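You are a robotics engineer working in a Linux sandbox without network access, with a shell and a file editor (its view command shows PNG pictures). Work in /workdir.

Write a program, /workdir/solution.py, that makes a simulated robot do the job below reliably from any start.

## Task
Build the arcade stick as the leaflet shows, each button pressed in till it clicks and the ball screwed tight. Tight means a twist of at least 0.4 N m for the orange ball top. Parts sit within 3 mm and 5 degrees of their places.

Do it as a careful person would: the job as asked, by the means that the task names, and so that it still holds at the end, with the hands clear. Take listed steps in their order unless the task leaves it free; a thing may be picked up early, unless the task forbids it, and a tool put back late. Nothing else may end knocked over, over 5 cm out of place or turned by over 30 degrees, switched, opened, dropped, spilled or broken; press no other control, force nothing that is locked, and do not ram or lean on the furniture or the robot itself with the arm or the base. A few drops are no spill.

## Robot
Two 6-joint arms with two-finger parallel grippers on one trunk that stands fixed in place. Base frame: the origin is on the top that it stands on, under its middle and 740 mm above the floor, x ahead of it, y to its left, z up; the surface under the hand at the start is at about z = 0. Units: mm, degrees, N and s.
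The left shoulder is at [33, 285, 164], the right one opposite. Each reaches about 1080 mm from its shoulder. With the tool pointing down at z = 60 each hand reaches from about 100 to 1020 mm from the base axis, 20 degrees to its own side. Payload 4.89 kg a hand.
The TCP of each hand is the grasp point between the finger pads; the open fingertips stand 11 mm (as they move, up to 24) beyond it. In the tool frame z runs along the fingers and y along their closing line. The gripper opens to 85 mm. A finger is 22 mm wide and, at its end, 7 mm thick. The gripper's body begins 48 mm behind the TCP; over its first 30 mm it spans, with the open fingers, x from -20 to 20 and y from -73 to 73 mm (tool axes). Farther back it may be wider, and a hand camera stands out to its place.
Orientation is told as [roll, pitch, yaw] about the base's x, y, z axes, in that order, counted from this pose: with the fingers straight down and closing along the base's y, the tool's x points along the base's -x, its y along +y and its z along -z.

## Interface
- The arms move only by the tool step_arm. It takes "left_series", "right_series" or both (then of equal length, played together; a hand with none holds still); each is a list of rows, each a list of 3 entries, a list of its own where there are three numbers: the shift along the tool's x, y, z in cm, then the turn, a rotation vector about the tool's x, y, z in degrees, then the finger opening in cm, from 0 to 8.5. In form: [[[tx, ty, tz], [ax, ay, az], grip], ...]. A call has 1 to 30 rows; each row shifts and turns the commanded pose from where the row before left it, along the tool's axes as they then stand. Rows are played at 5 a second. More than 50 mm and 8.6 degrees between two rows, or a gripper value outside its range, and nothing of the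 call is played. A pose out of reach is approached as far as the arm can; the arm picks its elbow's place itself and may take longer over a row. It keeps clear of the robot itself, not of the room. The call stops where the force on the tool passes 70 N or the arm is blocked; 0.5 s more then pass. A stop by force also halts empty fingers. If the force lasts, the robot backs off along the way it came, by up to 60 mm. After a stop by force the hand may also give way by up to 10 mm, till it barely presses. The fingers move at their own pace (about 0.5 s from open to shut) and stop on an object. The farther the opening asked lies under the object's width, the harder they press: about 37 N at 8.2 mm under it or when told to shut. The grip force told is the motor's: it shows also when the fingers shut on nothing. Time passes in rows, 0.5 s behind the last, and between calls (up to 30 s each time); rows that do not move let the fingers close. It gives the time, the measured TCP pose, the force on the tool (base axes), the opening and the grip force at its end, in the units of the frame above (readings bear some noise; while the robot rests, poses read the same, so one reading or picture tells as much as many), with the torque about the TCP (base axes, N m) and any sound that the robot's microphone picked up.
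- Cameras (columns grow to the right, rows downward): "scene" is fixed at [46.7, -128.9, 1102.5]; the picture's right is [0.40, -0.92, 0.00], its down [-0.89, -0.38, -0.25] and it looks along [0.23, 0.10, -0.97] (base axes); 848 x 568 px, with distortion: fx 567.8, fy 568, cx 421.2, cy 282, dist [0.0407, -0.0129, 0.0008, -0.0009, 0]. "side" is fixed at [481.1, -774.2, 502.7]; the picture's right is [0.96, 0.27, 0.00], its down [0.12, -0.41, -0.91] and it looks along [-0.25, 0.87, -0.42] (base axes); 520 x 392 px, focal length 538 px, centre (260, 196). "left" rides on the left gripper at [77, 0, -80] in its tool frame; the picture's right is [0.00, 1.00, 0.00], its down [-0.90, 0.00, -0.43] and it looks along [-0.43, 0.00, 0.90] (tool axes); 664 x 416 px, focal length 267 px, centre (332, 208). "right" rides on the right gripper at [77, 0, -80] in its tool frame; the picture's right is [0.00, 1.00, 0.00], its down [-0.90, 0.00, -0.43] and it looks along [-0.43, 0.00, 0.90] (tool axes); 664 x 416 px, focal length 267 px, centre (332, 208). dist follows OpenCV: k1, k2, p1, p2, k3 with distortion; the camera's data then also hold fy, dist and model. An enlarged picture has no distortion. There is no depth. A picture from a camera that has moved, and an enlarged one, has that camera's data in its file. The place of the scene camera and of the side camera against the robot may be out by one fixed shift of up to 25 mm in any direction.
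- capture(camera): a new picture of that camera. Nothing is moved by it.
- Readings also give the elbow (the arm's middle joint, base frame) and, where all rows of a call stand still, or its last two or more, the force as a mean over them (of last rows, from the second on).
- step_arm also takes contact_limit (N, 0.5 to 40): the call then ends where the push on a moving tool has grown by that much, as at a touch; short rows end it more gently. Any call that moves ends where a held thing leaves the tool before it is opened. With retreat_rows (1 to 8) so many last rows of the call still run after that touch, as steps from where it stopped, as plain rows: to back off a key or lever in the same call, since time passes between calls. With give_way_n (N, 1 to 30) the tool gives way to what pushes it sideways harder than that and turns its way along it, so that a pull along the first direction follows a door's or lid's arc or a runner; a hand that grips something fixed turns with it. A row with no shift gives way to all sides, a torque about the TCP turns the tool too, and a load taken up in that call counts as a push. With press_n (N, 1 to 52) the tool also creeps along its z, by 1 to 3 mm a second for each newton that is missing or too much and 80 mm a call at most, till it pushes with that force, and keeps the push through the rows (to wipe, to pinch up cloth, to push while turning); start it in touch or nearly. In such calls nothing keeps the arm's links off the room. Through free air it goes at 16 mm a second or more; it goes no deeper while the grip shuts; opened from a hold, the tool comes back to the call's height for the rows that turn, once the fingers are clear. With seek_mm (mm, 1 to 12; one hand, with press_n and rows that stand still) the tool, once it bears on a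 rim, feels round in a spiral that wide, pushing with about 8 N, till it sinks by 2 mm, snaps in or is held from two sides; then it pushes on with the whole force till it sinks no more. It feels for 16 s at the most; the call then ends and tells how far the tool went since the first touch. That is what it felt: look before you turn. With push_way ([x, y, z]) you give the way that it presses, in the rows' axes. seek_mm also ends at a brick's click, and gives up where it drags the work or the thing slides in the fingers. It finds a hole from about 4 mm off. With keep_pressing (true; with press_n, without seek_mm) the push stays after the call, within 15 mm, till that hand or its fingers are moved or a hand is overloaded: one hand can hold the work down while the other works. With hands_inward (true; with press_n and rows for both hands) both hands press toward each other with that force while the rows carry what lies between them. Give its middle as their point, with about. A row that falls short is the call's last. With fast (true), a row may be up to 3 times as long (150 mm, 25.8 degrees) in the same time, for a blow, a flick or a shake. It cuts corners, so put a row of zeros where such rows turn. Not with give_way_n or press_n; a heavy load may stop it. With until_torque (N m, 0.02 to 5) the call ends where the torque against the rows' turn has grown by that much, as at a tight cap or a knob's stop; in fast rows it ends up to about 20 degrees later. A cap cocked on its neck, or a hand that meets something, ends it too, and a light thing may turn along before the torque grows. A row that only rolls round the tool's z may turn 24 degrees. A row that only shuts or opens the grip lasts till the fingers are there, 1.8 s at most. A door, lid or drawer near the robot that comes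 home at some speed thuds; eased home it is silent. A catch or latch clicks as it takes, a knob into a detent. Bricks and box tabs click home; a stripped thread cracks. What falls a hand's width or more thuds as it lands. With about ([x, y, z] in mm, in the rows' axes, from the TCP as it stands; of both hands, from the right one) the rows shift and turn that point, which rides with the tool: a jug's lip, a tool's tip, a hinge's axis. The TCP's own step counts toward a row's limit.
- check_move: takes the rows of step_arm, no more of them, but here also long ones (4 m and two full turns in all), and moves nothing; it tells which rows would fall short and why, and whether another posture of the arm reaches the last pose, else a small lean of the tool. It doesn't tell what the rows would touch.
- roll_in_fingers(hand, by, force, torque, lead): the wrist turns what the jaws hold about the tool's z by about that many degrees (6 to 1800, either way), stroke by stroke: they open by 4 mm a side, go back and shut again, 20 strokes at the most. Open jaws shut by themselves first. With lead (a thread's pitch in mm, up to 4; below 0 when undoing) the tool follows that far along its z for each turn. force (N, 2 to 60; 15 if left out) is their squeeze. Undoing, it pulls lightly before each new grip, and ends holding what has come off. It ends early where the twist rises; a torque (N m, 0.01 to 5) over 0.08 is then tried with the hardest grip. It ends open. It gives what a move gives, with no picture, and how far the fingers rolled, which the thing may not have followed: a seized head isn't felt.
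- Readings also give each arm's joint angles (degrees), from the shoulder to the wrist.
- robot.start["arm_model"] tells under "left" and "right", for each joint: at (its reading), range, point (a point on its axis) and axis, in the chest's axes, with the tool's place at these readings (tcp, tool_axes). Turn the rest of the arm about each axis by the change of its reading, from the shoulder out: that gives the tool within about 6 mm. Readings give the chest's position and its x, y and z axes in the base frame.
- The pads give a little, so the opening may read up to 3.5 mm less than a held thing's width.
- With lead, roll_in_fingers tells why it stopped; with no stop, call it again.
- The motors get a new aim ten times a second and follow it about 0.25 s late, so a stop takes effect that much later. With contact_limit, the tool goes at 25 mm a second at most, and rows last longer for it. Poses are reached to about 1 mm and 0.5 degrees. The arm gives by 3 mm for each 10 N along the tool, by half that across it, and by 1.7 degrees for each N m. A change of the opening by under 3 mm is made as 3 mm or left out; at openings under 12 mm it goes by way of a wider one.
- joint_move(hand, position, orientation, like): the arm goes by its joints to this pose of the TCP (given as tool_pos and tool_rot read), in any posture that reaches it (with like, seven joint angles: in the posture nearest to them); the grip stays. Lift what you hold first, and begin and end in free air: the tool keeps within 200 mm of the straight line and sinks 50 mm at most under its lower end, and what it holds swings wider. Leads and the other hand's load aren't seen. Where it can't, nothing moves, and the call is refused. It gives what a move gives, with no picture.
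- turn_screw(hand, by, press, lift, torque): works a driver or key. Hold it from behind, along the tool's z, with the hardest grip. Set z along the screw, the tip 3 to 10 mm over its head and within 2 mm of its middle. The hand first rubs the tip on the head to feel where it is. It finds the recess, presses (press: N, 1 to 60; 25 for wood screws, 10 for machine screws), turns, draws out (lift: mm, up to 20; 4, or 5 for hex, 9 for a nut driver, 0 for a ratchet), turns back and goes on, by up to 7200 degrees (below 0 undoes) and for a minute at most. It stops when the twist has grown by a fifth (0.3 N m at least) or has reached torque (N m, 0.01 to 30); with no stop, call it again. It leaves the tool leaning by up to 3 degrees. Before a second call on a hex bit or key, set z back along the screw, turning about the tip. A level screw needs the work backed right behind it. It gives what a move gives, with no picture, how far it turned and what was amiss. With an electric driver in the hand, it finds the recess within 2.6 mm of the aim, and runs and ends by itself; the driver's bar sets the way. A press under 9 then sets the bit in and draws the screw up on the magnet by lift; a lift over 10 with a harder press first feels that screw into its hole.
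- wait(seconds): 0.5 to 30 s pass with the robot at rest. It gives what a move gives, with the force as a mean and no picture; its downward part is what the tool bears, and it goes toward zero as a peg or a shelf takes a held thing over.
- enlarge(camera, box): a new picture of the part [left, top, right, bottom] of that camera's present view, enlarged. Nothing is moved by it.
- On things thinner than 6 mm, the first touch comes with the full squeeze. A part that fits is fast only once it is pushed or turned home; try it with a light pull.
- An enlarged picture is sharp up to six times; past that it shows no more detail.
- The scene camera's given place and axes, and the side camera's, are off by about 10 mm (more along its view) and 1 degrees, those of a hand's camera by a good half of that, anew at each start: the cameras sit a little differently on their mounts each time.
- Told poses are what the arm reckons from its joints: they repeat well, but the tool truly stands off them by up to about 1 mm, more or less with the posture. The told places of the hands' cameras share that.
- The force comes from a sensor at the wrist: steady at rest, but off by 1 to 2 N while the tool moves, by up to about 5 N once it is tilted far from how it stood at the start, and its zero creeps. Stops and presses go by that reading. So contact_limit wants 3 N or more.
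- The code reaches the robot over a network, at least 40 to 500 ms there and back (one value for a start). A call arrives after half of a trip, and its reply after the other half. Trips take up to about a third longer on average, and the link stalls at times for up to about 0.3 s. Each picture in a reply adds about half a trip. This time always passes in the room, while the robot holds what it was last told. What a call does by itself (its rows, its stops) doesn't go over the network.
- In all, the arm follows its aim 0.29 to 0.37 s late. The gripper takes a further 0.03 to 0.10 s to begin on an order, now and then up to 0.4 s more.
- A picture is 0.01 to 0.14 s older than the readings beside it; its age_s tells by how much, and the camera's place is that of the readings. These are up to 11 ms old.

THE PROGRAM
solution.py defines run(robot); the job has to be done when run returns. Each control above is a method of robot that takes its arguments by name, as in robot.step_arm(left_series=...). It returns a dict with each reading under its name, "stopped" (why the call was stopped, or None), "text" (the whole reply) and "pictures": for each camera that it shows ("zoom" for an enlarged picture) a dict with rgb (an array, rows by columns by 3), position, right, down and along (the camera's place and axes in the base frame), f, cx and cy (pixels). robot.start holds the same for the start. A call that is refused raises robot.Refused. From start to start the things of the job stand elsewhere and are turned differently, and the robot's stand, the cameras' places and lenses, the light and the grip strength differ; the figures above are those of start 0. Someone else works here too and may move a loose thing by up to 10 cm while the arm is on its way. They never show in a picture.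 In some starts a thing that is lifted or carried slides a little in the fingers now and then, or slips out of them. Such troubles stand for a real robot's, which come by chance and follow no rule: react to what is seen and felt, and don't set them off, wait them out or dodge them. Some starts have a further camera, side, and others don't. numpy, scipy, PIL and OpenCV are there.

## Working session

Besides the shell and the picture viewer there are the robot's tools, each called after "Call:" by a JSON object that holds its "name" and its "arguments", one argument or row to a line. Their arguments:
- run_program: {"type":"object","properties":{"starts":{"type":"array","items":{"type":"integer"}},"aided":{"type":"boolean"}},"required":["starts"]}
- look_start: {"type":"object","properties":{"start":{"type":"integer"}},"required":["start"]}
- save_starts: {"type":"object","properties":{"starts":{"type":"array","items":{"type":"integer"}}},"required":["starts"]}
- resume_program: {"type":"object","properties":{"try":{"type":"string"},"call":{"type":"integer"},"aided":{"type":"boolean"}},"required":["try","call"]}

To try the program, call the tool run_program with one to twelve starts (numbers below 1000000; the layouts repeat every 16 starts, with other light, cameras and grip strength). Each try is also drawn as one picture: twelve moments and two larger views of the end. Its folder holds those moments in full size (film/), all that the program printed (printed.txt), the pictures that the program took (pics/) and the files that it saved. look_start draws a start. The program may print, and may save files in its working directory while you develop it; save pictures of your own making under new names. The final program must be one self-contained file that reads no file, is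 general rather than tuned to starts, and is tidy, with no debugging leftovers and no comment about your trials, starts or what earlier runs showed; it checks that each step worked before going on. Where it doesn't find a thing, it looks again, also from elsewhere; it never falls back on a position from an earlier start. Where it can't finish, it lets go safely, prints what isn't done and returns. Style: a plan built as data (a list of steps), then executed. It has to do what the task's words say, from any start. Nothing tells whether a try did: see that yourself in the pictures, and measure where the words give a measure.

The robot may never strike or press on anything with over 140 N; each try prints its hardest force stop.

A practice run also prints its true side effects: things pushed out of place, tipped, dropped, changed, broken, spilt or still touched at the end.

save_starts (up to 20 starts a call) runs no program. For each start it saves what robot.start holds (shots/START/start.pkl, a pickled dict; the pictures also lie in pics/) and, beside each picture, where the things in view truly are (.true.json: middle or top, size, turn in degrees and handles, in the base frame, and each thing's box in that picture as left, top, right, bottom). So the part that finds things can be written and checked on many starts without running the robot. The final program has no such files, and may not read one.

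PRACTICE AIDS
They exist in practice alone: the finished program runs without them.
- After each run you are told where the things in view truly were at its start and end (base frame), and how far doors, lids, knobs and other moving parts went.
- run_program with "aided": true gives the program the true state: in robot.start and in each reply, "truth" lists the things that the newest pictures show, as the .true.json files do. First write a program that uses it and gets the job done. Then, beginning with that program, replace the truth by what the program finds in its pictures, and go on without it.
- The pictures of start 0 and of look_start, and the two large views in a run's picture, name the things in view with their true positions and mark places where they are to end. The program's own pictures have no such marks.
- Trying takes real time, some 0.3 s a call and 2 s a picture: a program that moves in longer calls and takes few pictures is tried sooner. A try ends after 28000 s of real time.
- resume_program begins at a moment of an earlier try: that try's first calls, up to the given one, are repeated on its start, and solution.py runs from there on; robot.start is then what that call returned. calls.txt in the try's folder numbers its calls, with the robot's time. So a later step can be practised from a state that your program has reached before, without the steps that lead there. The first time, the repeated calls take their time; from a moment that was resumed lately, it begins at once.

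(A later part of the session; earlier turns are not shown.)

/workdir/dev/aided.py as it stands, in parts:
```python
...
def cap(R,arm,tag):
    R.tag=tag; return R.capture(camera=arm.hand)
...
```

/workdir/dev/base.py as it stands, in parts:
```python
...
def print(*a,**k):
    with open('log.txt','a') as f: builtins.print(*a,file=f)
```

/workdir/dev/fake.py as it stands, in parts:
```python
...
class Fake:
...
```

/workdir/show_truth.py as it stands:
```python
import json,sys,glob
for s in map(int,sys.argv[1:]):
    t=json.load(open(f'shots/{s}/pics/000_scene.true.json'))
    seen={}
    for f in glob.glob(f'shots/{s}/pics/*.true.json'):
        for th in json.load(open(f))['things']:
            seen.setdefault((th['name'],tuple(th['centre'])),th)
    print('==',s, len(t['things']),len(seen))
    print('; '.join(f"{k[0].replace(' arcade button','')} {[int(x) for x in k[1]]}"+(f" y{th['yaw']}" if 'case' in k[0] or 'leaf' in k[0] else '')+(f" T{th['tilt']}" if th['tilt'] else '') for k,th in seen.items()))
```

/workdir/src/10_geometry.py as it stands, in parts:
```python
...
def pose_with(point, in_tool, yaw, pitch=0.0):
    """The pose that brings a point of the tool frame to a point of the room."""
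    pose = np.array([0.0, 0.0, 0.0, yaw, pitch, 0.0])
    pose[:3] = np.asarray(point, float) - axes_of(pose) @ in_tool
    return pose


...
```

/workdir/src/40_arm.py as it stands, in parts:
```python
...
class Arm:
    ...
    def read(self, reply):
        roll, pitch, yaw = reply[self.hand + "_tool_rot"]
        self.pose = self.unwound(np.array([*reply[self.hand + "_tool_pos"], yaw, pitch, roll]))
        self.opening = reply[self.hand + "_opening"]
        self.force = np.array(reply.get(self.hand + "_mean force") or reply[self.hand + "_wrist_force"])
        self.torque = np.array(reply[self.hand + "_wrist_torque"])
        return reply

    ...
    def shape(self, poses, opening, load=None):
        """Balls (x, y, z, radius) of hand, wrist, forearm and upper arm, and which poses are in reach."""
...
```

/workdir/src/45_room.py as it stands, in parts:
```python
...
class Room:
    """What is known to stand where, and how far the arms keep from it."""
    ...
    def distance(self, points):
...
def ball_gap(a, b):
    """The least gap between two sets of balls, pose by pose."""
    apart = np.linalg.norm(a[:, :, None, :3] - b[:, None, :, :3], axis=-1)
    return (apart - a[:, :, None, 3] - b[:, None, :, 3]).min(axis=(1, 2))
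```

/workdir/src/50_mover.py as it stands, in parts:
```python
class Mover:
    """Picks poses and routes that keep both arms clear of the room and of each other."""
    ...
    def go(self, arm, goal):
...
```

```bash
cd /workdir && ls -la . src dev runs && wc -l src/* dev/*
```

```text
.:
total 80
drwxr-xr-x  9 agent agent  4096 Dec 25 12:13 .
drwxr-xr-x 22 root  root   4096 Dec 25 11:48 ..
drwxr-xr-x  2 agent agent  4096 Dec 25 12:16 __pycache__
-rwxr-xr-x  1 agent agent    80 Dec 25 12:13 build.sh
drwxr-xr-x  2 agent agent  4096 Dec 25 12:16 dev
-rw-r--r--  1 agent agent   626 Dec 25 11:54 mont.py
drwxr-xr-x  2 agent agent  4096 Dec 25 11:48 pics
-rwxr-xr-x  1 agent agent    98 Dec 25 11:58 pr.sh
drwxr-xr-x 10 agent agent  4096 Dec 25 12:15 runs
drwxr-xr-x 26 agent agent  4096 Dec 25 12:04 shots
-rw-r--r--  1 agent agent   556 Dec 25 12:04 show_truth.py
-rw-r--r--  1 agent agent 22782 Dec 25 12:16 solution.py
drwxr-xr-x  2 agent agent  4096 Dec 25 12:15 src
drwxr-xr-x  3 agent agent  4096 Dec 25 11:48 start0

dev:
total 52
drwxr-xr-x 2 agent agent 4096 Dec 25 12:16 .
drwxr-xr-x 9 agent agent 4096 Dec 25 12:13 ..
-rw-r--r-- 1 agent agent 6101 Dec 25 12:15 aided.py
-rw-r--r-- 1 agent agent 2801 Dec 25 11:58 base.py
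-rw-r--r-- 1 agent agent 1117 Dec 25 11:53 e1.py
-rw-r--r-- 1 agent agent 1145 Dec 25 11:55 e2.py
-rw-r--r-- 1 agent agent 1135 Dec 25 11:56 e3.py
-rw-r--r-- 1 agent agent  968 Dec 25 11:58 e4.py
-rw-r--r-- 1 agent agent  919 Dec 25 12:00 e5.py
-rw-r--r-- 1 agent agent  860 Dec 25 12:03 e6.py
-rw-r--r-- 1 agent agent 1898 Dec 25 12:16 fake.py
-rw-r--r-- 1 agent agent 1827 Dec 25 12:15 hook.py

runs:
total 40
drwxr-xr-x 10 agent agent 4096 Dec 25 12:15 .
drwxr-xr-x  9 agent agent 4096 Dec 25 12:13 ..
drwxr-xr-x  4 agent agent 4096 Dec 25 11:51 002_start2
drwxr-xr-x  4 agent agent 4096 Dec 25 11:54 003_start2
drwxr-xr-x  4 agent agent 4096 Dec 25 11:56 004_start2
drwxr-xr-x  4 agent agent 4096 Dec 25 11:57 005_start2
drwxr-xr-x  4 agent agent 4096 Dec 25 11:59 006_start2
drwxr-xr-x  4 agent agent 4096 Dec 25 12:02 007_start2
drwxr-xr-x  4 agent agent 4096 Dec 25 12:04 008_start9
drwxr-xr-x  4 agent agent 4096 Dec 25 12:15 010_start1

src:
total 32
drwxr-xr-x 2 agent agent 4096 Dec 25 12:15 .
drwxr-xr-x 9 agent agent 4096 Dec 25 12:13 ..
-rw-r--r-- 1 agent agent  688 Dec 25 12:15 00_head.py
-rw-r--r-- 1 agent agent 2630 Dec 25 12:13 10_geometry.py
-rw-r--r-- 1 agent agent 6966 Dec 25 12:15 40_arm.py
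-rw-r--r-- 1 agent agent 1707 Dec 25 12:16 45_room.py
-rw-r--r-- 1 agent agent 2863 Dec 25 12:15 50_mover.py
   22 src/00_head.py
   89 src/10_geometry.py
  133 src/40_arm.py
   36 src/45_room.py
   63 src/50_mover.py
  111 dev/aided.py
   55 dev/base.py
   21 dev/e1.py
   25 dev/e2.py
   27 dev/e3.py
   21 dev/e4.py
   20 dev/e5.py
   19 dev/e6.py
   30 dev/fake.py
   29 dev/hook.py
  701 total
```

```bash
cd /workdir && cat src/00_head.py src/10_geometry.py src/40_arm.py
```

```text
"""Build the arcade stick as its leaflet shows."""
from dataclasses import dataclass, field, replace

import cv2
import numpy as np
from scipy import ndimage
from scipy.optimize import least_squares
from scipy.spatial.transform import Rotation

# The robot (mm).
UPPER_ARM, FOREARM, WRIST_OFFSET, WRIST_LENGTH, TOOL_LENGTH = 425.0, 392.0, 127.0, 100.0, 242.0
MAX_ROWS = 30


# The case, in its own frame: x points away from the player, y to the lever's side.
CASE_X, CASE_Y, PLATE, SHAFT_TOP = 80.0, 135.0, 52.0, 91.0
LEVER = (-4.0, 82.0)

# A leaflet, in its own frame: from the middle of its foot, x points to its back.
LEAFLET_WIDTH, LEAFLET_HEIGHT, LEAFLET_LEAN = 420.0, 268.0, 0.5


# ---------------------------------------------------------------- geometry
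# A pose is [x, y, z, yaw, pitch, roll] of a tool, in mm and degrees.

UP = np.array([0.0, 0.0, 1.0])
FINGERS_DOWN = np.diag([-1.0, 1.0, -1.0])


class Trouble(Exception):
    """A step went wrong in a way that another attempt may mend."""


def unit(v):
    v = np.asarray(v, float)
    return v / np.maximum(np.linalg.norm(v, axis=-1, keepdims=True), 1e-9)


def wrap(angle):
    return (angle + 180.0) % 360.0 - 180.0


def heading(yaw):
    return np.array([np.cos(np.radians(yaw)), np.sin(np.radians(yaw)), 0.0])


def angle_between(a, b):
    return float(np.degrees(np.arccos(np.clip(unit(a) @ unit(b), -1, 1))))


def turned(rotvec):
    return Rotation.from_rotvec(rotvec, degrees=True).as_matrix()


def axes_of(pose):
    """The tool's axes as the columns of a matrix, for one pose or many."""
    angles = np.asarray(pose, float)[..., 3:]
    return Rotation.from_euler("ZYX", angles, degrees=True).as_matrix() @ FINGERS_DOWN


def pose_with(point, in_tool, yaw, pitch=0.0):
    """The pose that brings a point of the tool frame to a point of the room."""
    pose = np.array([0.0, 0.0, 0.0, yaw, pitch, 0.0])
    pose[:3] = np.asarray(point, float) - axes_of(pose) @ in_tool
    return pose


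def raised(pose, by):
    return pose + [0, 0, by, 0, 0, 0]


def at_height(pose, z):
    return raised(pose, z - pose[2])


def between(a, b, mm, degrees):
    """Poses from a (left out) to b, no more than these steps apart."""
    count = max(np.linalg.norm(b[:3] - a[:3]) / mm, np.abs(b[3:] - a[3:]).sum() / degrees, 1)
    return np.linspace(a, b, int(np.ceil(count)) + 1)[1:]


def along(poses, mm, degrees):
    return np.vstack([between(a, b, mm, degrees) for a, b in zip(poses, poses[1:])])


def box_distance(points, low, high):
    out = np.maximum(np.asarray(low) - points, points - np.asarray(high))
    return np.linalg.norm(np.maximum(out, 0), axis=-1) + np.minimum(out.max(axis=-1), 0)


def rod_distance(points, a, b, radius):
    a, way = np.asarray(a, float), np.subtract(b, a)
    share = np.clip((points - a) @ way / (way @ way), 0, 1)
    return np.linalg.norm(points - a - share[..., None] * way, axis=-1) - radius


@dataclass
class Placed:
    """A frame that stands on the table, turned about the vertical."""
    x: float
    y: float
    yaw: float
    z: float = 0.0

    def to_room(self, points):
        return np.asarray(points, float) @ turned(UP * self.yaw).T + [self.x, self.y, self.z]

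    def to_own(self, points):
        return (np.asarray(points, float) - [self.x, self.y, self.z]) @ turned(UP * self.yaw)


# ---------------------------------------------------------------- the arms

def tip_reach(opening):
    """How far the fingertips stand beyond the TCP."""
    return np.sqrt(57.15 ** 2 - (opening / 2 - 5.4) ** 2) - 32.9


def hand_balls(opening):
    """Balls (x, y, z, radius in the tool frame) that fill out the gripper and its camera."""
    tip, pad = tip_reach(opening), opening / 2
    finger = [(7.5, pad + 3.5, tip - 3.5, 4), (7.5, pad + 3.5, tip - 11, 4.5), (4, pad + 7, tip - 21, 8),
              (4, pad + 8, tip - 33, 9), (11, pad + 8, tip - 46, 9), (6, pad + 24, tip - 51, 9),
              (4, pad / 2 + 42, -48, 12), (4, 58, -72, 14), (0, 22, -68, 21)]
    body = [(0, 0, -100, 40), (0, 0, -128, 41), (0, 0, -160, 43), (0, 0, -195, 46),
            (82, 0, -92, 28), (52, 0, -112, 15)]
    return np.array([(x * i, y * j, z, r) for x, y, z, r in finger for i in (1, -1) for j in (1, -1)] + body)


class Arm:
    """One arm: its readings, its shape in any pose, and its plain moves."""

    def __init__(self, robot, hand):
        self.robot, self.hand = robot, hand
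        self.side = 1 if hand == "left" else -1
        model = robot.start["arm_model"][hand]
        joints = np.array(model["point"]) + robot.start["chest position"]
        self.base = joints[0]
        self.opening = robot.start[hand + "_opening"]
        self.asked_opening = min(self.opening, 85.0)
        self.load = None
        self.pose = np.zeros(6)
        self.read(robot.start)
        view, tool = robot.start["pictures"][hand], axes_of(self.pose)
        self.lens = view["f"], view["cx"], view["cy"], view["rgb"].shape[1], view["rgb"].shape[0]
        self.told_camera = tool.T @ (view["position"] - self.pose[:3])
        self.mount = np.zeros(6)
        self.wood = None
        self.calibrated = False
        self.park = np.array([self.base[0] + 60, self.base[1] - self.side * 300, 690, -self.side * 10, 0, 0.0])

    def read(self, reply):
        roll, pitch, yaw = reply[self.hand + "_tool_rot"]
        self.pose = self.unwound(np.array([*reply[self.hand + "_tool_pos"], yaw, pitch, roll]))
        self.opening = reply[self.hand + "_opening"]
        self.force = np.array(reply.get(self.hand + "_mean force") or reply[self.hand + "_wrist_force"])
        self.torque = np.array(reply[self.hand + "_wrist_torque"])
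        return reply

    def plane(self, wrist):
        """The angle of the vertical plane in which the arm folds to bring its wrist there."""
        way = wrist[..., :2] - self.base[:2]
        offset = np.arcsin(np.minimum(WRIST_OFFSET / np.linalg.norm(way, axis=-1), 1))
        return np.arctan2(way[..., 1], way[..., 0]) + self.side * offset

    def unwound(self, pose):
        """The same pose, with its yaw as the last joint can reach it."""
        ahead = np.degrees(self.plane(pose[:3] - TOOL_LENGTH * axes_of(pose)[:, 2]))
        return np.array([*pose[:3], ahead + wrap(pose[3] - ahead), *pose[4:]])

    def shape(self, poses, opening, load=None):
        """Balls (x, y, z, radius) of hand, wrist, forearm and upper arm, and which poses are in reach."""
        tool = axes_of(poses)
        wrist = poses[:, :3] - TOOL_LENGTH * tool[:, :, 2]
        plane = self.plane(wrist)
        ahead = np.stack([np.cos(plane), np.sin(plane), 0 * plane], axis=1)
        inward = self.side * np.cross(ahead, UP)
        bend = self.side * np.cross(inward, tool[:, :, 2])
        knee = wrist - WRIST_LENGTH * unit(bend)
        span = knee - WRIST_OFFSET * inward - self.base
        out, rise = (span * ahead).sum(axis=1), span[:, 2]
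        length = np.hypot(out, rise)
        lean = np.arctan2(out, rise) - np.arccos(
            np.clip((UPPER_ARM ** 2 + length ** 2 - FOREARM ** 2) / (2 * UPPER_ARM * length), -1, 1))
        upper = UPPER_ARM * (np.sin(lean)[:, None] * ahead + np.cos(lean)[:, None] * UP)
        twist = np.degrees(np.arctan2((tool[:, :, 1] * bend).sum(axis=1), -(tool[:, :, 0] * bend).sum(axis=1)))
        in_reach = ((length > 140) & (length < UPPER_ARM + FOREARM - 5) & (np.abs(twist) < 168)
                    & (np.abs(poses[:, 3] - np.degrees(plane)) < 200) & (np.linalg.norm(bend, axis=1) > 0.45)
                    & (np.linalg.norm(wrist[:, :2] - self.base[:2], axis=1) > WRIST_OFFSET + 25))

        def chain(a, b, radius, count):
            points = np.linspace(a, b, count, axis=1)
            return np.concatenate([points, np.full((*points.shape[:2], 1), radius)], axis=2)

        own = hand_balls(opening) if load is None else np.vstack([hand_balls(opening), load])
        hand = np.concatenate([poses[:, None, :3] + own[:, :3] @ tool.transpose(0, 2, 1),
                               np.tile(own[:, 3:], (len(poses), 1, 1))], axis=2)
        base, shoulder = np.tile(self.base, (len(poses), 1)), self.base + 145 * inward
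        wrists = [chain(wrist, knee, 62, 2), chain(knee - 60 * inward, knee - 120 * inward, 60, 2)]
        forearm = chain(base + upper, base + span, 50, 9)
        trunk = [chain(base * [1, 1, 0], base, 75, 4), chain(base, shoulder, 68, 3),
                 chain(shoulder, shoulder + upper, 56, 8), chain(shoulder + upper, base + upper, 66, 3)]
        return hand, np.concatenate(wrists, axis=1), forearm, np.concatenate(trunk, axis=1), in_reach

    def rows(self, poses, opening):
        rows, last = [], self.pose
        for pose in poses:
            tool = axes_of(last)
            turn = Rotation.from_matrix(tool.T @ axes_of(pose)).as_rotvec(degrees=True)
            rows.append([(tool.T @ (pose[:3] - last[:3]) / 10).tolist(), turn.tolist(), opening / 10])
            last = pose
        return rows

    def play(self, rows, **options):
        return self.read(self.robot.step_arm(**{self.hand + "_series": rows}, **options))

    def can_reach(self, poses):
        """The robot's own word on whether it can follow these poses and keep clear of itself."""
        for mm, degrees in ((50, 25), (100, 45), (200, 90)):
            rows = self.rows(along([self.pose, *poses], mm, degrees), self.asked_opening)
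            if len(rows) <= MAX_ROWS:
                break
        try:
            return "fall short" not in self.robot.check_move(**{self.hand + "_series": rows})["text"]
        except self.robot.Refused:
            return False

    def move(self, *poses, mm=35, **options):
        """Go through the poses in straight lines; the last reply tells whether something stopped it."""
        rows = self.rows(along([self.pose, *poses], mm, 8), self.asked_opening)
        for first in range(0, len(rows), MAX_ROWS):
            reply = self.play(rows[first:first + MAX_ROWS], **options)
            if reply["stopped"]:
                break
        return reply

    def hold_still(self, rows=1, **options):
        return self.play([[[0, 0, 0], [0, 0, 0], self.asked_opening / 10]] * rows, **options)

    def grip(self, opening):
        self.asked_opening = float(np.clip(opening, 0, 85))
        return self.hold_still()
```

```bash
cd /workdir && cat src/45_room.py src/50_mover.py dev/hook.py dev/aided.py dev/fake.py build.sh pr.sh
```

```text
# ---------------------------------------------------------------- the room

class Room:
    """What is known to stand where, and how far the arms keep from it."""

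    def __init__(self):
        self.case = None
        self.leaflets = None
        self.left_wall, self.far_wall = 520.0, 700.0

    def distance(self, points):
        x, y, z = np.moveaxis(points, -1, 0)
        gaps = [self.left_wall - y, self.far_wall - x,
                box_distance(points, (-105, -28, 0), (72, 28, 104)),
                rod_distance(points, (0, 0, 0), (0, 0, 20), 56),
                rod_distance(points, (0, 0, 100), (-150, 0, 780), 26),
                box_distance(points, (-200, -75, 750), (-50, 75, 900))]
        if self.leaflets is None:
            return np.min(gaps + [np.maximum(z - LEAFLET_HEIGHT, 300 - x), z - SHAFT_TOP], axis=0)
        for leaflet in self.leaflets:
            back, side, _ = np.moveaxis(leaflet.to_own(points), -1, 0)
            face = (LEAFLET_LEAN * z - back) / np.hypot(1, LEAFLET_LEAN)
            out = np.stack([np.maximum(face, z - LEAFLET_HEIGHT), np.abs(side) - LEAFLET_WIDTH / 2])
            gaps.append(np.linalg.norm(np.maximum(out, 0), axis=0) + np.minimum(out.max(axis=0), 0))
        own = self.case.to_own(points)
        gaps.append(box_distance(own, (-CASE_X, -CASE_Y, 0), (CASE_X, CASE_Y, PLATE)))
        gaps.append(rod_distance(own, (*LEVER, PLATE), (*LEVER, SHAFT_TOP - 6), 6))
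        return np.min(gaps, axis=0)


def ball_gap(a, b):
    """The least gap between two sets of balls, pose by pose."""
    apart = np.linalg.norm(a[:, :, None, :3] - b[:, None, :, :3], axis=-1)
    return (apart - a[:, :, None, 3] - b[:, None, :, 3]).min(axis=(1, 2))


class Mover:
    """Picks poses and routes that keep both arms clear of the room and of each other."""

    MARGIN = 14.0

    def __init__(self, robot, room):
        self.room = room
        self.arms = [Arm(robot, "right"), Arm(robot, "left")]
        self.active = self.arms[0]

    def other(self, arm):
        return self.arms[1 - self.arms.index(arm)]

    def gaps(self, arm, poses, opening=None, load=None, parked=True):
        """The room to spare in each pose; with parked, once the other arm is out of the way."""
        if opening is None:
            opening, load = arm.opening, arm.load
        hand, wrists, forearm, trunk, in_reach = arm.shape(np.atleast_2d(poses), opening, load)
        moving = np.concatenate([hand, wrists, forearm, trunk[:, 7:]], axis=1)
        other = self.other(arm)
        fixed = other.shape((other.park if parked else other.pose)[None], other.opening)
        height = moving[..., 2] - moving[..., 3] + np.where(moving[..., 3] < 20, 12, 0)
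        gaps = [(self.room.distance(moving[..., :3]) - moving[..., 3]).min(axis=1), height.min(axis=1),
                ball_gap(moving, np.concatenate(fixed[:4], axis=1)),
                ball_gap(hand, forearm), ball_gap(np.concatenate([hand, wrists[:, :1]], axis=1), trunk)]
        return np.where(in_reach, np.min(gaps, axis=0), -1000.0)

    def routes(self, arm, goal):
        start = arm.pose
        low = max(start[2], goal[2])
        for z in [low] + [z for z in (150, 220, 330, 420) if z > low]:
            if z < 450:
                yield [at_height(start, z), at_height(goal, z), goal]
        yield [goal]
        for x, y, z in ((330, 0, 200), (330, 0, 360), (330, 100 * arm.side, 600), (380, 0, 480)):
            hub = np.array([x, y, z, (start[3] + goal[3]) / 2, 0, 0])
            for rise in (160, 330):
                yield [at_height(start, max(start[2], rise)), hub, at_height(goal, max(goal[2], rise)), goal]

    def route(self, arm, goal):
        need = min(self.MARGIN, self.gaps(arm, [arm.pose, goal], parked=False).min() - 1)
        for route in self.routes(arm, goal):
            gaps = self.gaps(arm, along([arm.pose, *route], 15, 6), parked=False)
            if gaps.min() >= max(need, -15) and arm.can_reach(route):
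                return route
        return None

    def take_turn(self, arm):
        """Park the other arm, so that this one has the table to itself."""
        other = self.other(arm)
        if np.linalg.norm(other.pose[:3] - other.park[:3]) > 20:
            self.go(other, other.park)
        self.active = arm

    def go(self, arm, goal):
        route = self.route(arm, goal)
        if route is None:
            raise Trouble(f"the {arm.hand} arm has no clear way")
        reply = arm.move(*route)
        if reply["stopped"]:
            raise Trouble(f"the {arm.hand} arm was stopped on its way")



# ======================= dev harness
import builtins, json, pickle, time, traceback
np.set_printoptions(precision=1,suppress=True,linewidth=200)
def log(*a):
    with open('log.txt','a') as f: builtins.print(*a,file=f)
class Spy:
    def __init__(s,r):
        s.r=r; s.start=r.start; s.Refused=r.Refused; s.n=0; s.truth={}; s.tag=''; s.last=dict(r.start); s.npic=0; s.note(r.start)
    def note(s,r):
        if r.get('truth'):
            s.seen=r['truth']
    def __getattr__(s,name):
        def f(**kw):
            r=getattr(s.r,name)(**kw); s.n+=1; s.note(r)
            h='left' if ('left_series' in kw or kw.get('hand')=='left' or kw.get('camera')=='left') else 'right'
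            if r.get('time_s') is not None:
                s.last=r
                extra=[l[:300] for l in r['text'].split('\n') if not l.startswith(('left_','right_','chest','time_s','head','left joints','right joints'))]
                extra=['LIMIT' if 'changed by as much' in l else l for l in extra]
                ser=kw.get(h+'_series')
                log(' ',s.n,h[0],name[:4],len(ser) if ser else '',*[f'{k}={v}' for k,v in kw.items() if 'series' not in k and k!='hand'],'t',r['time_s'],r[h+'_tool_pos'],r[h+'_tool_rot'],'F',r[h+'_wrist_force'],'Tz',r[h+'_wrist_torque'][2],'op',r[h+'_opening'],r[h+'_finger_force'],*extra)
            elif name=='check_move' and 'fall short' in r['text']: log(' ',s.n,r['text'][:260])
            elif r.get('pictures'):
                P=dict(list(r['pictures'].values())[0]); P['rgb']=cv2.imencode('.png',P['rgb'])[1]
                pickle.dump(dict(P=P,tag=s.tag,hand=h,kw=kw,truth=r.get('truth'),pos=s.last[h+'_tool_pos'],rot=s.last[h+'_tool_rot'],opening=s.last[h+'_opening']),open(f'p{s.n:04d}.pkl','wb'))
                log(' ',s.n,'pic',h[0],s.tag)
            return r
        return f
HOLES={'red':[(2,-12),(-41,-12)],'yellow':[(10,-53),(-33,-53)],'blue':[(10,-94),(-33,-94)]}
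def zoom(R,arm,point,mm,tag):
    R.tag=tag
    T=axes_of(arm.pose); c=arm.pose[:3]+T@arm.told_camera; d=T.T@(np.array(point)-c)
    z=d@[-.43,0,.903]; u=332+266.8*d[1]/z; v=208+266.8*(d@[-.903,0,-.43])/z
    hh=max(35,266.8*mm/z); hw=hh*664/416
    u=np.clip(u,hw,664-hw); v=np.clip(v,hh,416-hh)
    return R.enlarge(camera=arm.hand,box=[int(u-hw),int(v-hh),int(u+hw),int(v+hh)])
def cap(R,arm,tag):
    R.tag=tag; return R.capture(camera=arm.hand)
def th(R,name,near=None):
    c=[t for t in R.seen if name in t['name']]
    if near is not None: c.sort(key=lambda t:np.linalg.norm(np.array(t['centre'][:2])-near[:2]))
    return c[0] if c else None
def settle(arm,goal):
    for i in range(3):
        arm.move(goal)
        if np.linalg.norm(arm.pose[:2]-goal[:2])<0.25: break
def run(robot):
    R=Spy(robot); room=Room(); M=Mover(R,room); right,left=M.arms
    try: body(R,room,M,right,left)
    except Exception: log(traceback.format_exc()); builtins.print('EXC')
def body(R,room,M,right,left):
    things=list(R.seen)
    for a in M.arms: a.move(at_height(a.pose,400))
    M.take_turn(right)
    for y in (-300,-80,140,360):
        M.go(right,pose_with([270,y,390],right.told_camera,90,15)); cap(R,right,'survey')
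        for t in R.seen:
            if not any(t['name']==u['name'] and np.linalg.norm(np.subtract(t['centre'],u['centre']))<20 for u in things): things.append(t)
    room.leaflets=[]
    for t in things:
        if 'leaflet' in t['name']:
            p=np.array(t['centre'])-96*heading(t['yaw']+90); room.leaflets.append(Placed(p[0],p[1],t['yaw']+90))
        if 'stick case' in t['name']: room.case=Placed(*t['centre'][:2],t['yaw']+90)
    room.left_wall=room.case.y+555; room.far_wall=room.case.x+430
    def calib(arm):
        if arm.calibrated: return
        for yaw in (0,-70*arm.side,70*arm.side):
            M.go(arm,arm.unwound(pose_with(room.case.to_room([0,0,0])+[0,0,270]-25*heading(yaw),arm.told_camera,yaw,12))); cap(R,arm,'calib')
        arm.calibrated=True
    calib(right)
    steps=[(c+' arcade',h,33,12,30,PLATE) for c in HOLES for h in HOLES[c]]+[('white',(51.5,36),27,12,30,PLATE),('sleeve',LEVER,12,12,30,91),('washer',LEVER,38,-5,2,91),('ball',LEVER,35,6,33,91)]
    for name,hole,w,tip,H,top in steps:
        log('STEP',name)
        t=[t for t in things if name in t['name']][0]; things.remove(t)
        if t['tilt']>10: log('tilted'); continue
        foot=np.array([*t['centre'][:2],t['foot_top_z'][0]])
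        def plans(foot):
            out=[]
            for arm in M.arms:
                for yaw in range(-180,180,15):
                    g=arm.unwound(np.array([*foot[:2],foot[2]+tip+tip_reach(w),yaw,0,0]))
                    gap=M.gaps(arm,[g,raised(g,25),raised(g,50),at_height(g,150)],w+14).min()
                    out.append((min(gap,25)+5*(arm is M.active)-abs(wrap(yaw))/60,gap,arm,g))
            return sorted(out,key=lambda o:-o[0])
        for sc,gap,arm,g in plans(foot)[:12]:
            M.take_turn(arm); calib(arm)
            arm.grip(w+14)
            rt=M.route(arm,at_height(g,150))
            if rt and arm.can_reach(rt+[g]): break
        else: log('NO GRASP'); continue
        log('gap',gap,arm.hand,g)
        look=pose_with(foot*[1,1,0]+[0,0,240],arm.told_camera,g[3],15)
        if M.gaps(arm,look)[0]>10 and M.route(arm,look) is not None:
            M.go(arm,look); cap(R,arm,'look '+name); zoom(R,arm,foot+[0,0,H/2],40,'lookzoom '+name)
        M.go(arm,at_height(g,150))
        arm.move(raised(g,H-tip+15))
        zoom(R,arm,foot+[0,0,H/2],38,'pregrasp '+name)
        t=th(R,name,foot)
        if t is None or np.linalg.norm(t['centre'][:2]-foot[:2])>2:
            log('MOVED',name,foot,t); continue
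        arm.move(g,mm=10,contact_limit=8)
        arm.grip(w-6)
        arm.move(at_height(g,150))
        inhand=np.array([0,0,tip_reach(w)+tip])
        pt=lambda:arm.pose[:3]+axes_of(arm.pose)@(inhand-[0,0,H/2])
        def rel():
            t=th(R,name,arm.pose)
            log('INHAND',name,t and (axes_of(arm.pose).T@(t['centre']-arm.pose[:3])-inhand+[0,0,H/2],t['tilt']),arm.opening)
            return t
        zoom(R,arm,pt(),30,'lifted '+name); rel()
        best=max(range(-90,91,30),key=lambda y:min(25,M.gaps(arm,arm.unwound(np.array([*room.case.to_room([*hole,0])[:2],150,y,0,0])))[0])-abs(y)/30)
        hov=arm.unwound(pose_with(room.case.to_room([*hole,top+14]),inhand,best))
        try: M.go(arm,at_height(hov,150))
        except Trouble as e: log('TROUBLE',e,hov)
        arm.move(hov)
        cap(R,arm,'hover '+name); c=th(R,'stick case')
        if c and np.hypot(c['centre'][0]-room.case.x,c['centre'][1]-room.case.y)>3: log('MOVED case',c); return
        zoom(R,arm,pt(),30,'hoverzoom '+name); t=rel()
        if arm.opening<w-3:
            log('DROPPED',name); M.go(arm,at_height(hov,330)); cap(R,arm,'dropped '+name); log([t for t in R.seen if name in t['name']]); continue
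        settle(arm,raised(hov,-11))
        end=at_height(hov,PLATE+4+tip_reach(w)) if name not in('sleeve','ball') else raised(hov,-14-(38 if name=='sleeve' else 8))
        r=arm.move(end,mm=5,contact_limit=4)
        if arm.pose[2]>end[2]+2:
            r=arm.hold_still(3,press_n=5,seek_mm=2.5)
        zoom(R,arm,pt(),30,'in '+name); rel()
        if name=='ball':
            for i in range(3):
                r=arm.read(R.roll_in_fingers(hand=arm.hand,by=1080,force=15,torque=0.55,lead=1.0))
                if 'twist' in r['text']: break
            arm.asked_opening=arm.opening
        else: arm.grip(w+7)
        here=arm.pose.copy()
        if 'arcade' in name or 'white' in name:
            arm.move(at_height(here,PLATE+50)); arm.grip(0)
            arm.move(at_height(here,PLATE+28),mm=5,contact_limit=15)
        arm.move(at_height(here,160)); arm.grip(50)
        cap(R,arm,'after '+name); zoom(R,arm,room.case.to_room([*hole,PLATE+(10 if top==PLATE else 30)]),40,'afterzoom '+name)
        t=th(R,name,arm.pose); log('SEATED',name,t and (room.case.to_own(t['centre']),t['tilt']))
# offline kinematic stand-in, only for checking the planner
import sys,pickle,glob,json,os,copy
src=open('/workdir/solution.py').read()
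os.makedirs('/tmp/fk',exist_ok=True); os.chdir('/tmp/fk')
exec(src)
class Fake:
    class Refused(Exception): pass
    def __init__(s,n):
        s.start=pickle.load(open(f'/workdir/shots/{n}/start.pkl','rb')); T={}
        for f in glob.glob(f'/workdir/shots/{n}/pics/*.true.json'):
            for t in json.load(open(f))['things']: T[t['name'],tuple(t['centre'])]=t
        s.T=list(T.values())
        nut=max((t for t in s.T if 'brass' in t['name']),key=lambda t:t['centre'][1],default=None)
        if not any('stick case' in t['name'] for t in s.T): s.T.append(dict(name='arcade stick case',centre=[nut['centre'][0]-75,nut['centre'][1]+375,46],yaw=-90))
        s.start['truth']=s.T; s.st={k:v for k,v in s.start.items() if k!='pictures'}; s.st['text']=''
    def step_arm(s,**kw):
        for h in('left','right'):
            for t,a,g in kw.get(h+'_series',[]):
                r=s.st[h+'_tool_rot']; T=axes_of([0,0,0,*r[::-1]])
                s.st[h+'_tool_pos']=list(s.st[h+'_tool_pos']+T@np.array(t)*10)
                s.st[h+'_tool_rot']=list(Rotation.from_matrix(T@turned(a)@FINGERS_DOWN).as_euler('ZYX',degrees=True)[::-1]); s.st[h+'_opening']=g*10+(6 if g<3.3 else 0)
        return dict(s.st)
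    def check_move(s,**kw): return dict(text='ok')
    def capture(s,**kw): return dict(text='',truth=s.T)
    enlarge=capture
    def roll_in_fingers(s,**kw): return dict(s.st,text='twist')
for n in map(int,sys.argv[1:]):
    open('log.txt','w').close(); t=time.time(); run(Fake(n))
    L=open('log.txt').read().split('\n')
    print(n,round(time.time()-t),' '.join((l.split()[2][0]+str(int(float(l.split()[1])))) if l.startswith('gap') else l if l.startswith(('NO','TROUB','Trouble','Trace','  File')) or 'Error' in l else '' for l in L).split())
cd /workdir; cat src/*.py "$@" > solution.py; python3 -m py_compile solution.py
d=$(ls -d /workdir/runs/* | tail -${1:-1} | head -1); echo $d; cat $d/log.txt | cut -c1-${2:-520}
```

View /workdir/start0/pics/000_scene.png

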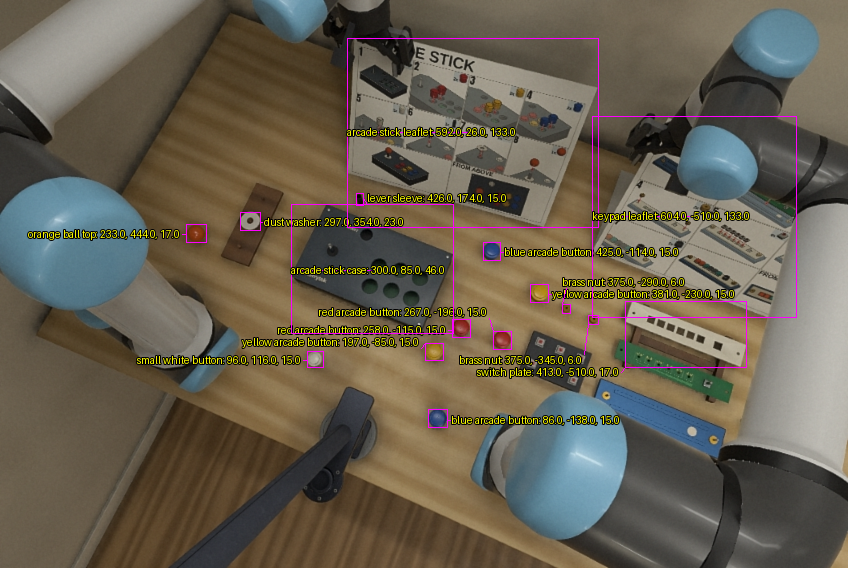

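View /workdir/start0/pics/000_side.png

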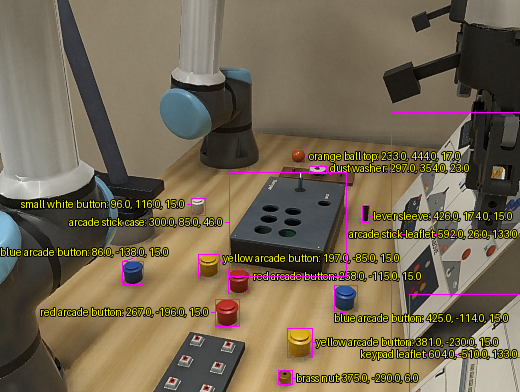

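```bash
cd /workdir && ./build.sh dev/hook.py dev/aided.py; python3 dev/fake.py 0; cat /tmp/fk/log.txt | cut -c1-200 | tail -20; python3 show_truth.py 0
```

```text
EXC
0 0 ['Traceback', '(most', 'recent', 'call', 'last):', 'File', '"<string>",', 'line', '393,', 'in', 'run', 'File', '"<string>",', 'line', '400,', 'in', 'body', 'File', '"<string>",', 'line', '338,', 'in', 'go', 'Trouble:', 'the', 'right', 'arm', 'has', 'no', 'clear', 'way']
  1 r step 4 t 0.0 [np.float64(558.5), np.float64(-316.1), np.float64(400.0)] [np.float64(-0.1), np.float64(0.0), np.float64(0.1)] F [0.0, 0.0, 0.0] Tz 0.0 op 85.0 0.1 
  2 l step 4 t 0.0 [np.float64(568.2), np.float64(183.5), np.float64(400.0)] [np.float64(0.0), np.float64(0.0), np.float64(0.0)] F [0.0, 0.0, 0.0] Tz 0.0 op 85.0 0.0 
  4 l step 19 t 0.0 [np.float64(120.2), np.float64(120.00000000000011), np.float64(690.0)] [np.float64(0.0), np.float64(0.0), np.float64(-10.000000000000009)] F [0.0, 0.0, 0.0] Tz 0.0 op 85.0 0.0 
  6 r step 19 t 0.0 [np.float64(270.8933648070309), np.float64(-246.82119814670497), np.float64(292.5128370872886)] [np.float64(3.180554681463517e-14), np.float64(15.000000000000021), np.float64(90.00
  9 r step 9 t 0.0 [np.float64(270.89336480703076), np.float64(-26.821198146704937), np.float64(292.5128370872886)] [np.float64(1.2722218725854067e-14), np.float64(15.000000000000021), np.float64(90.0
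  12 r step 9 t 0.0 [np.float64(270.89336480703076), np.float64(193.17880185329508), np.float64(292.5128370872886)] [np.float64(1.2722218725854067e-14), np.float64(15.000000000000021), np.float64(90.0
Traceback (most recent call last):
  File "<string>", line 393, in run
  File "<string>", line 400, in body
  File "<string>", line 338, in go
Trouble: the right arm has no clear way

== 0 16 16
lever sleeve [426, 174, 15]; dust washer [297, 354, 23]; small white button [96, 116, 15]; orange ball top [233, 444, 17]; red [258, -115, 15]; red [267, -196, 15]; yellow [381, -230, 15]; yellow [197, -85, 15]; blue [425, -114, 15]; blue [86, -138, 15]; arcade stick leaflet [592, 26, 133] y-84.0; keypad leaflet [604, -510, 133] y-90.0; brass nut [375, -290, 6]; brass nut [375, -345, 6]; switch plate [413, -510, 17]; arcade stick case [300, 85, 46] y-90.0
```

```bash
cd /workdir && cat > /tmp/dbg.py <<'EOF'
import sys
sys.argv=sys.argv[:1]
exec(open('/workdir/dev/fake.py').read())
F=Fake(0); room=Room(); M=Mover(F,room); right,left=M.arms
def terms(self, arm, poses, opening=85):
    hand, wrists, forearm, trunk, in_reach = arm.shape(np.atleast_2d(poses), opening, None)
    moving = np.concatenate([hand, wrists, forearm, trunk[:, 7:]], axis=1)
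    other = self.other(arm)
    fixed = other.shape(other.park[None], other.opening)
    d=(self.room.distance(moving[..., :3]) - moving[..., 3])
    i=d[0].argmin()
    print('room',d.min(), moving[0,i],'other',[ball_gap(moving,f) for f in fixed[:4]],'self',ball_gap(hand, forearm), ball_gap(np.concatenate([hand, wrists[:, :1]], axis=1), trunk),in_reach)
for y in (-300,-80,140,360):
    p=pose_with([270,y,390],right.told_camera,90,15); print(p); terms(M,right,p)
for a in M.arms:
    h,w,f,t,_=a.shape(a.park[None],85); print(w[0],f[0][[0,-1]],t[0][[0,3,6,14,17]])
EOF
python3 /tmp/dbg.py
```

```text
[ 270.9 -246.8  292.5   90.    15.     0. ]
room 11.741803170222 [ 316.9 -241.4  283.7    4. ] other [array([271.3]), array([404.]), array([493.1]), array([494.])] self [63.8] [178.7] [ True]
[270.9 -26.8 292.5  90.   15.    0. ]
room 11.741803170222 [316.9 -21.4 283.7   4. ] other [array([132.4]), array([302.6]), array([312.4]), array([322.7])] self [66.4] [322.5] [ True]
[270.9 193.2 292.5  90.   15.    0. ]
room 11.741803170222 [316.9 198.6 283.7   4. ] other [array([95.3]), array([276.]), array([163.9]), array([156.8])] self [68.] [312.6] [ True]
[270.9 413.2 292.5  90.   15.    0. ]
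room -17.81301076810513 [270.9 475.8 526.3  62. ] other [array([210.7]), array([283.5]), array([76.5]), array([63.3])] self [69.] [327.4] [False]
[[ 120.2 -120.   932.    62. ]
 [  61.7 -201.1  932.    62. ]
 [ 110.3 -236.2  932.    60. ]
 [ 158.9 -271.3  932.    60. ]] [[  53.7 -429.1  588.9   50. ]
 [ 164.6 -275.4  932.    50. ]] [[  60.2 -420.     0.    75. ]
 [  60.2 -420.   164.    75. ]
 [ -57.4 -335.1  164.    68. ]
 [ -63.9 -344.2  588.9   56. ]
 [  53.7 -429.1  588.9   66. ]]
[[120.2 120.  932.   62. ]
 [ 61.7 201.1 932.   62. ]
 [110.3 236.2 932.   60. ]
 [158.9 271.3 932.   60. ]] [[ 53.7 429.1 588.9  50. ]
 [164.6 275.4 932.   50. ]] [[ 60.2 420.    0.   75. ]
 [ 60.2 420.  164.   75. ]
 [-57.4 335.1 164.   68. ]
 [-63.9 344.2 588.9  56. ]
 [ 53.7 429.1 588.9  66. ]]
```

```bash
cd /workdir && python3 - <<'EOF'
s=open('dev/aided.py').read()
s=s.replace("""    for y in (-300,-80,140,360):
        M.go(right,pose_with([270,y,390],right.told_camera,90,15)); cap(R,right,'survey')""","""    for y,p in ((-340,15),(-130,15),(80,15),(250,0)):
        M.go(right,pose_with([260,y,410],right.told_camera,90,p)); cap(R,right,'survey')""")
open('dev/aided.py','w').write(s)
EOF
./build.sh dev/hook.py dev/aided.py; python3 dev/fake.py $(seq 0 15) | tr -d "'," | cut -c1-250
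```

```text
0 1 [r25 r25 r25 r25 r25 r25 r16 r24 r30 r12]
1 1 [r25 r24 r25 l25 r25 r25 r24 r22 r30 r19]
2 1 [r25 r25 r25 r25 r3 r25 r24 r24 r30 r19]
3 3 [r25 r21 r25 r25 l25 l25 NO GRASP l24 r30 r19]
4 1 [r25 r25 r25 r25 r25 r25 r24 r24 r25 r19]
5 3 [l25 l25 l25 l25 l25 l25 NO GRASP l24 r30 r19]
6 1 [l25 l25 l25 l25 l25 l25 r24 r5 r30 r19]
7 1 [r25 r25 r25 r25 r25 r25 r24 r24 r27 r19]
8 1 [r25 r25 r25 r25 r13 l25 l24 l24 l30 l19]
9 1 [r25 r25 r25 l24 l25 l-3 l20 r24 r30]
10 1 [r25 r25 l25 r2 r25 r25 r24 r24 r30 r19]
11 1 [r25 r25 r25 r25 r25 r25 r24 r24 r30 r19]
12 1 [r24 r25 r25 r25 r25 r25 r24 r24 r30 l19]
13 1 [r25 r25 r25 r25 r25 r-4 r24 r22 r26 r19]
14 1 [r25 r25 l25 l25 l25 l25 r20 r24 r30 r19]
EXC
15 0 [Traceback (most recent call last): File "<string>" line 393 in run File "<string>" line 398 in body File "<string>" line 332 in take_turn File "<string>" line 338 in go Trouble: the left arm has no clear way]
```

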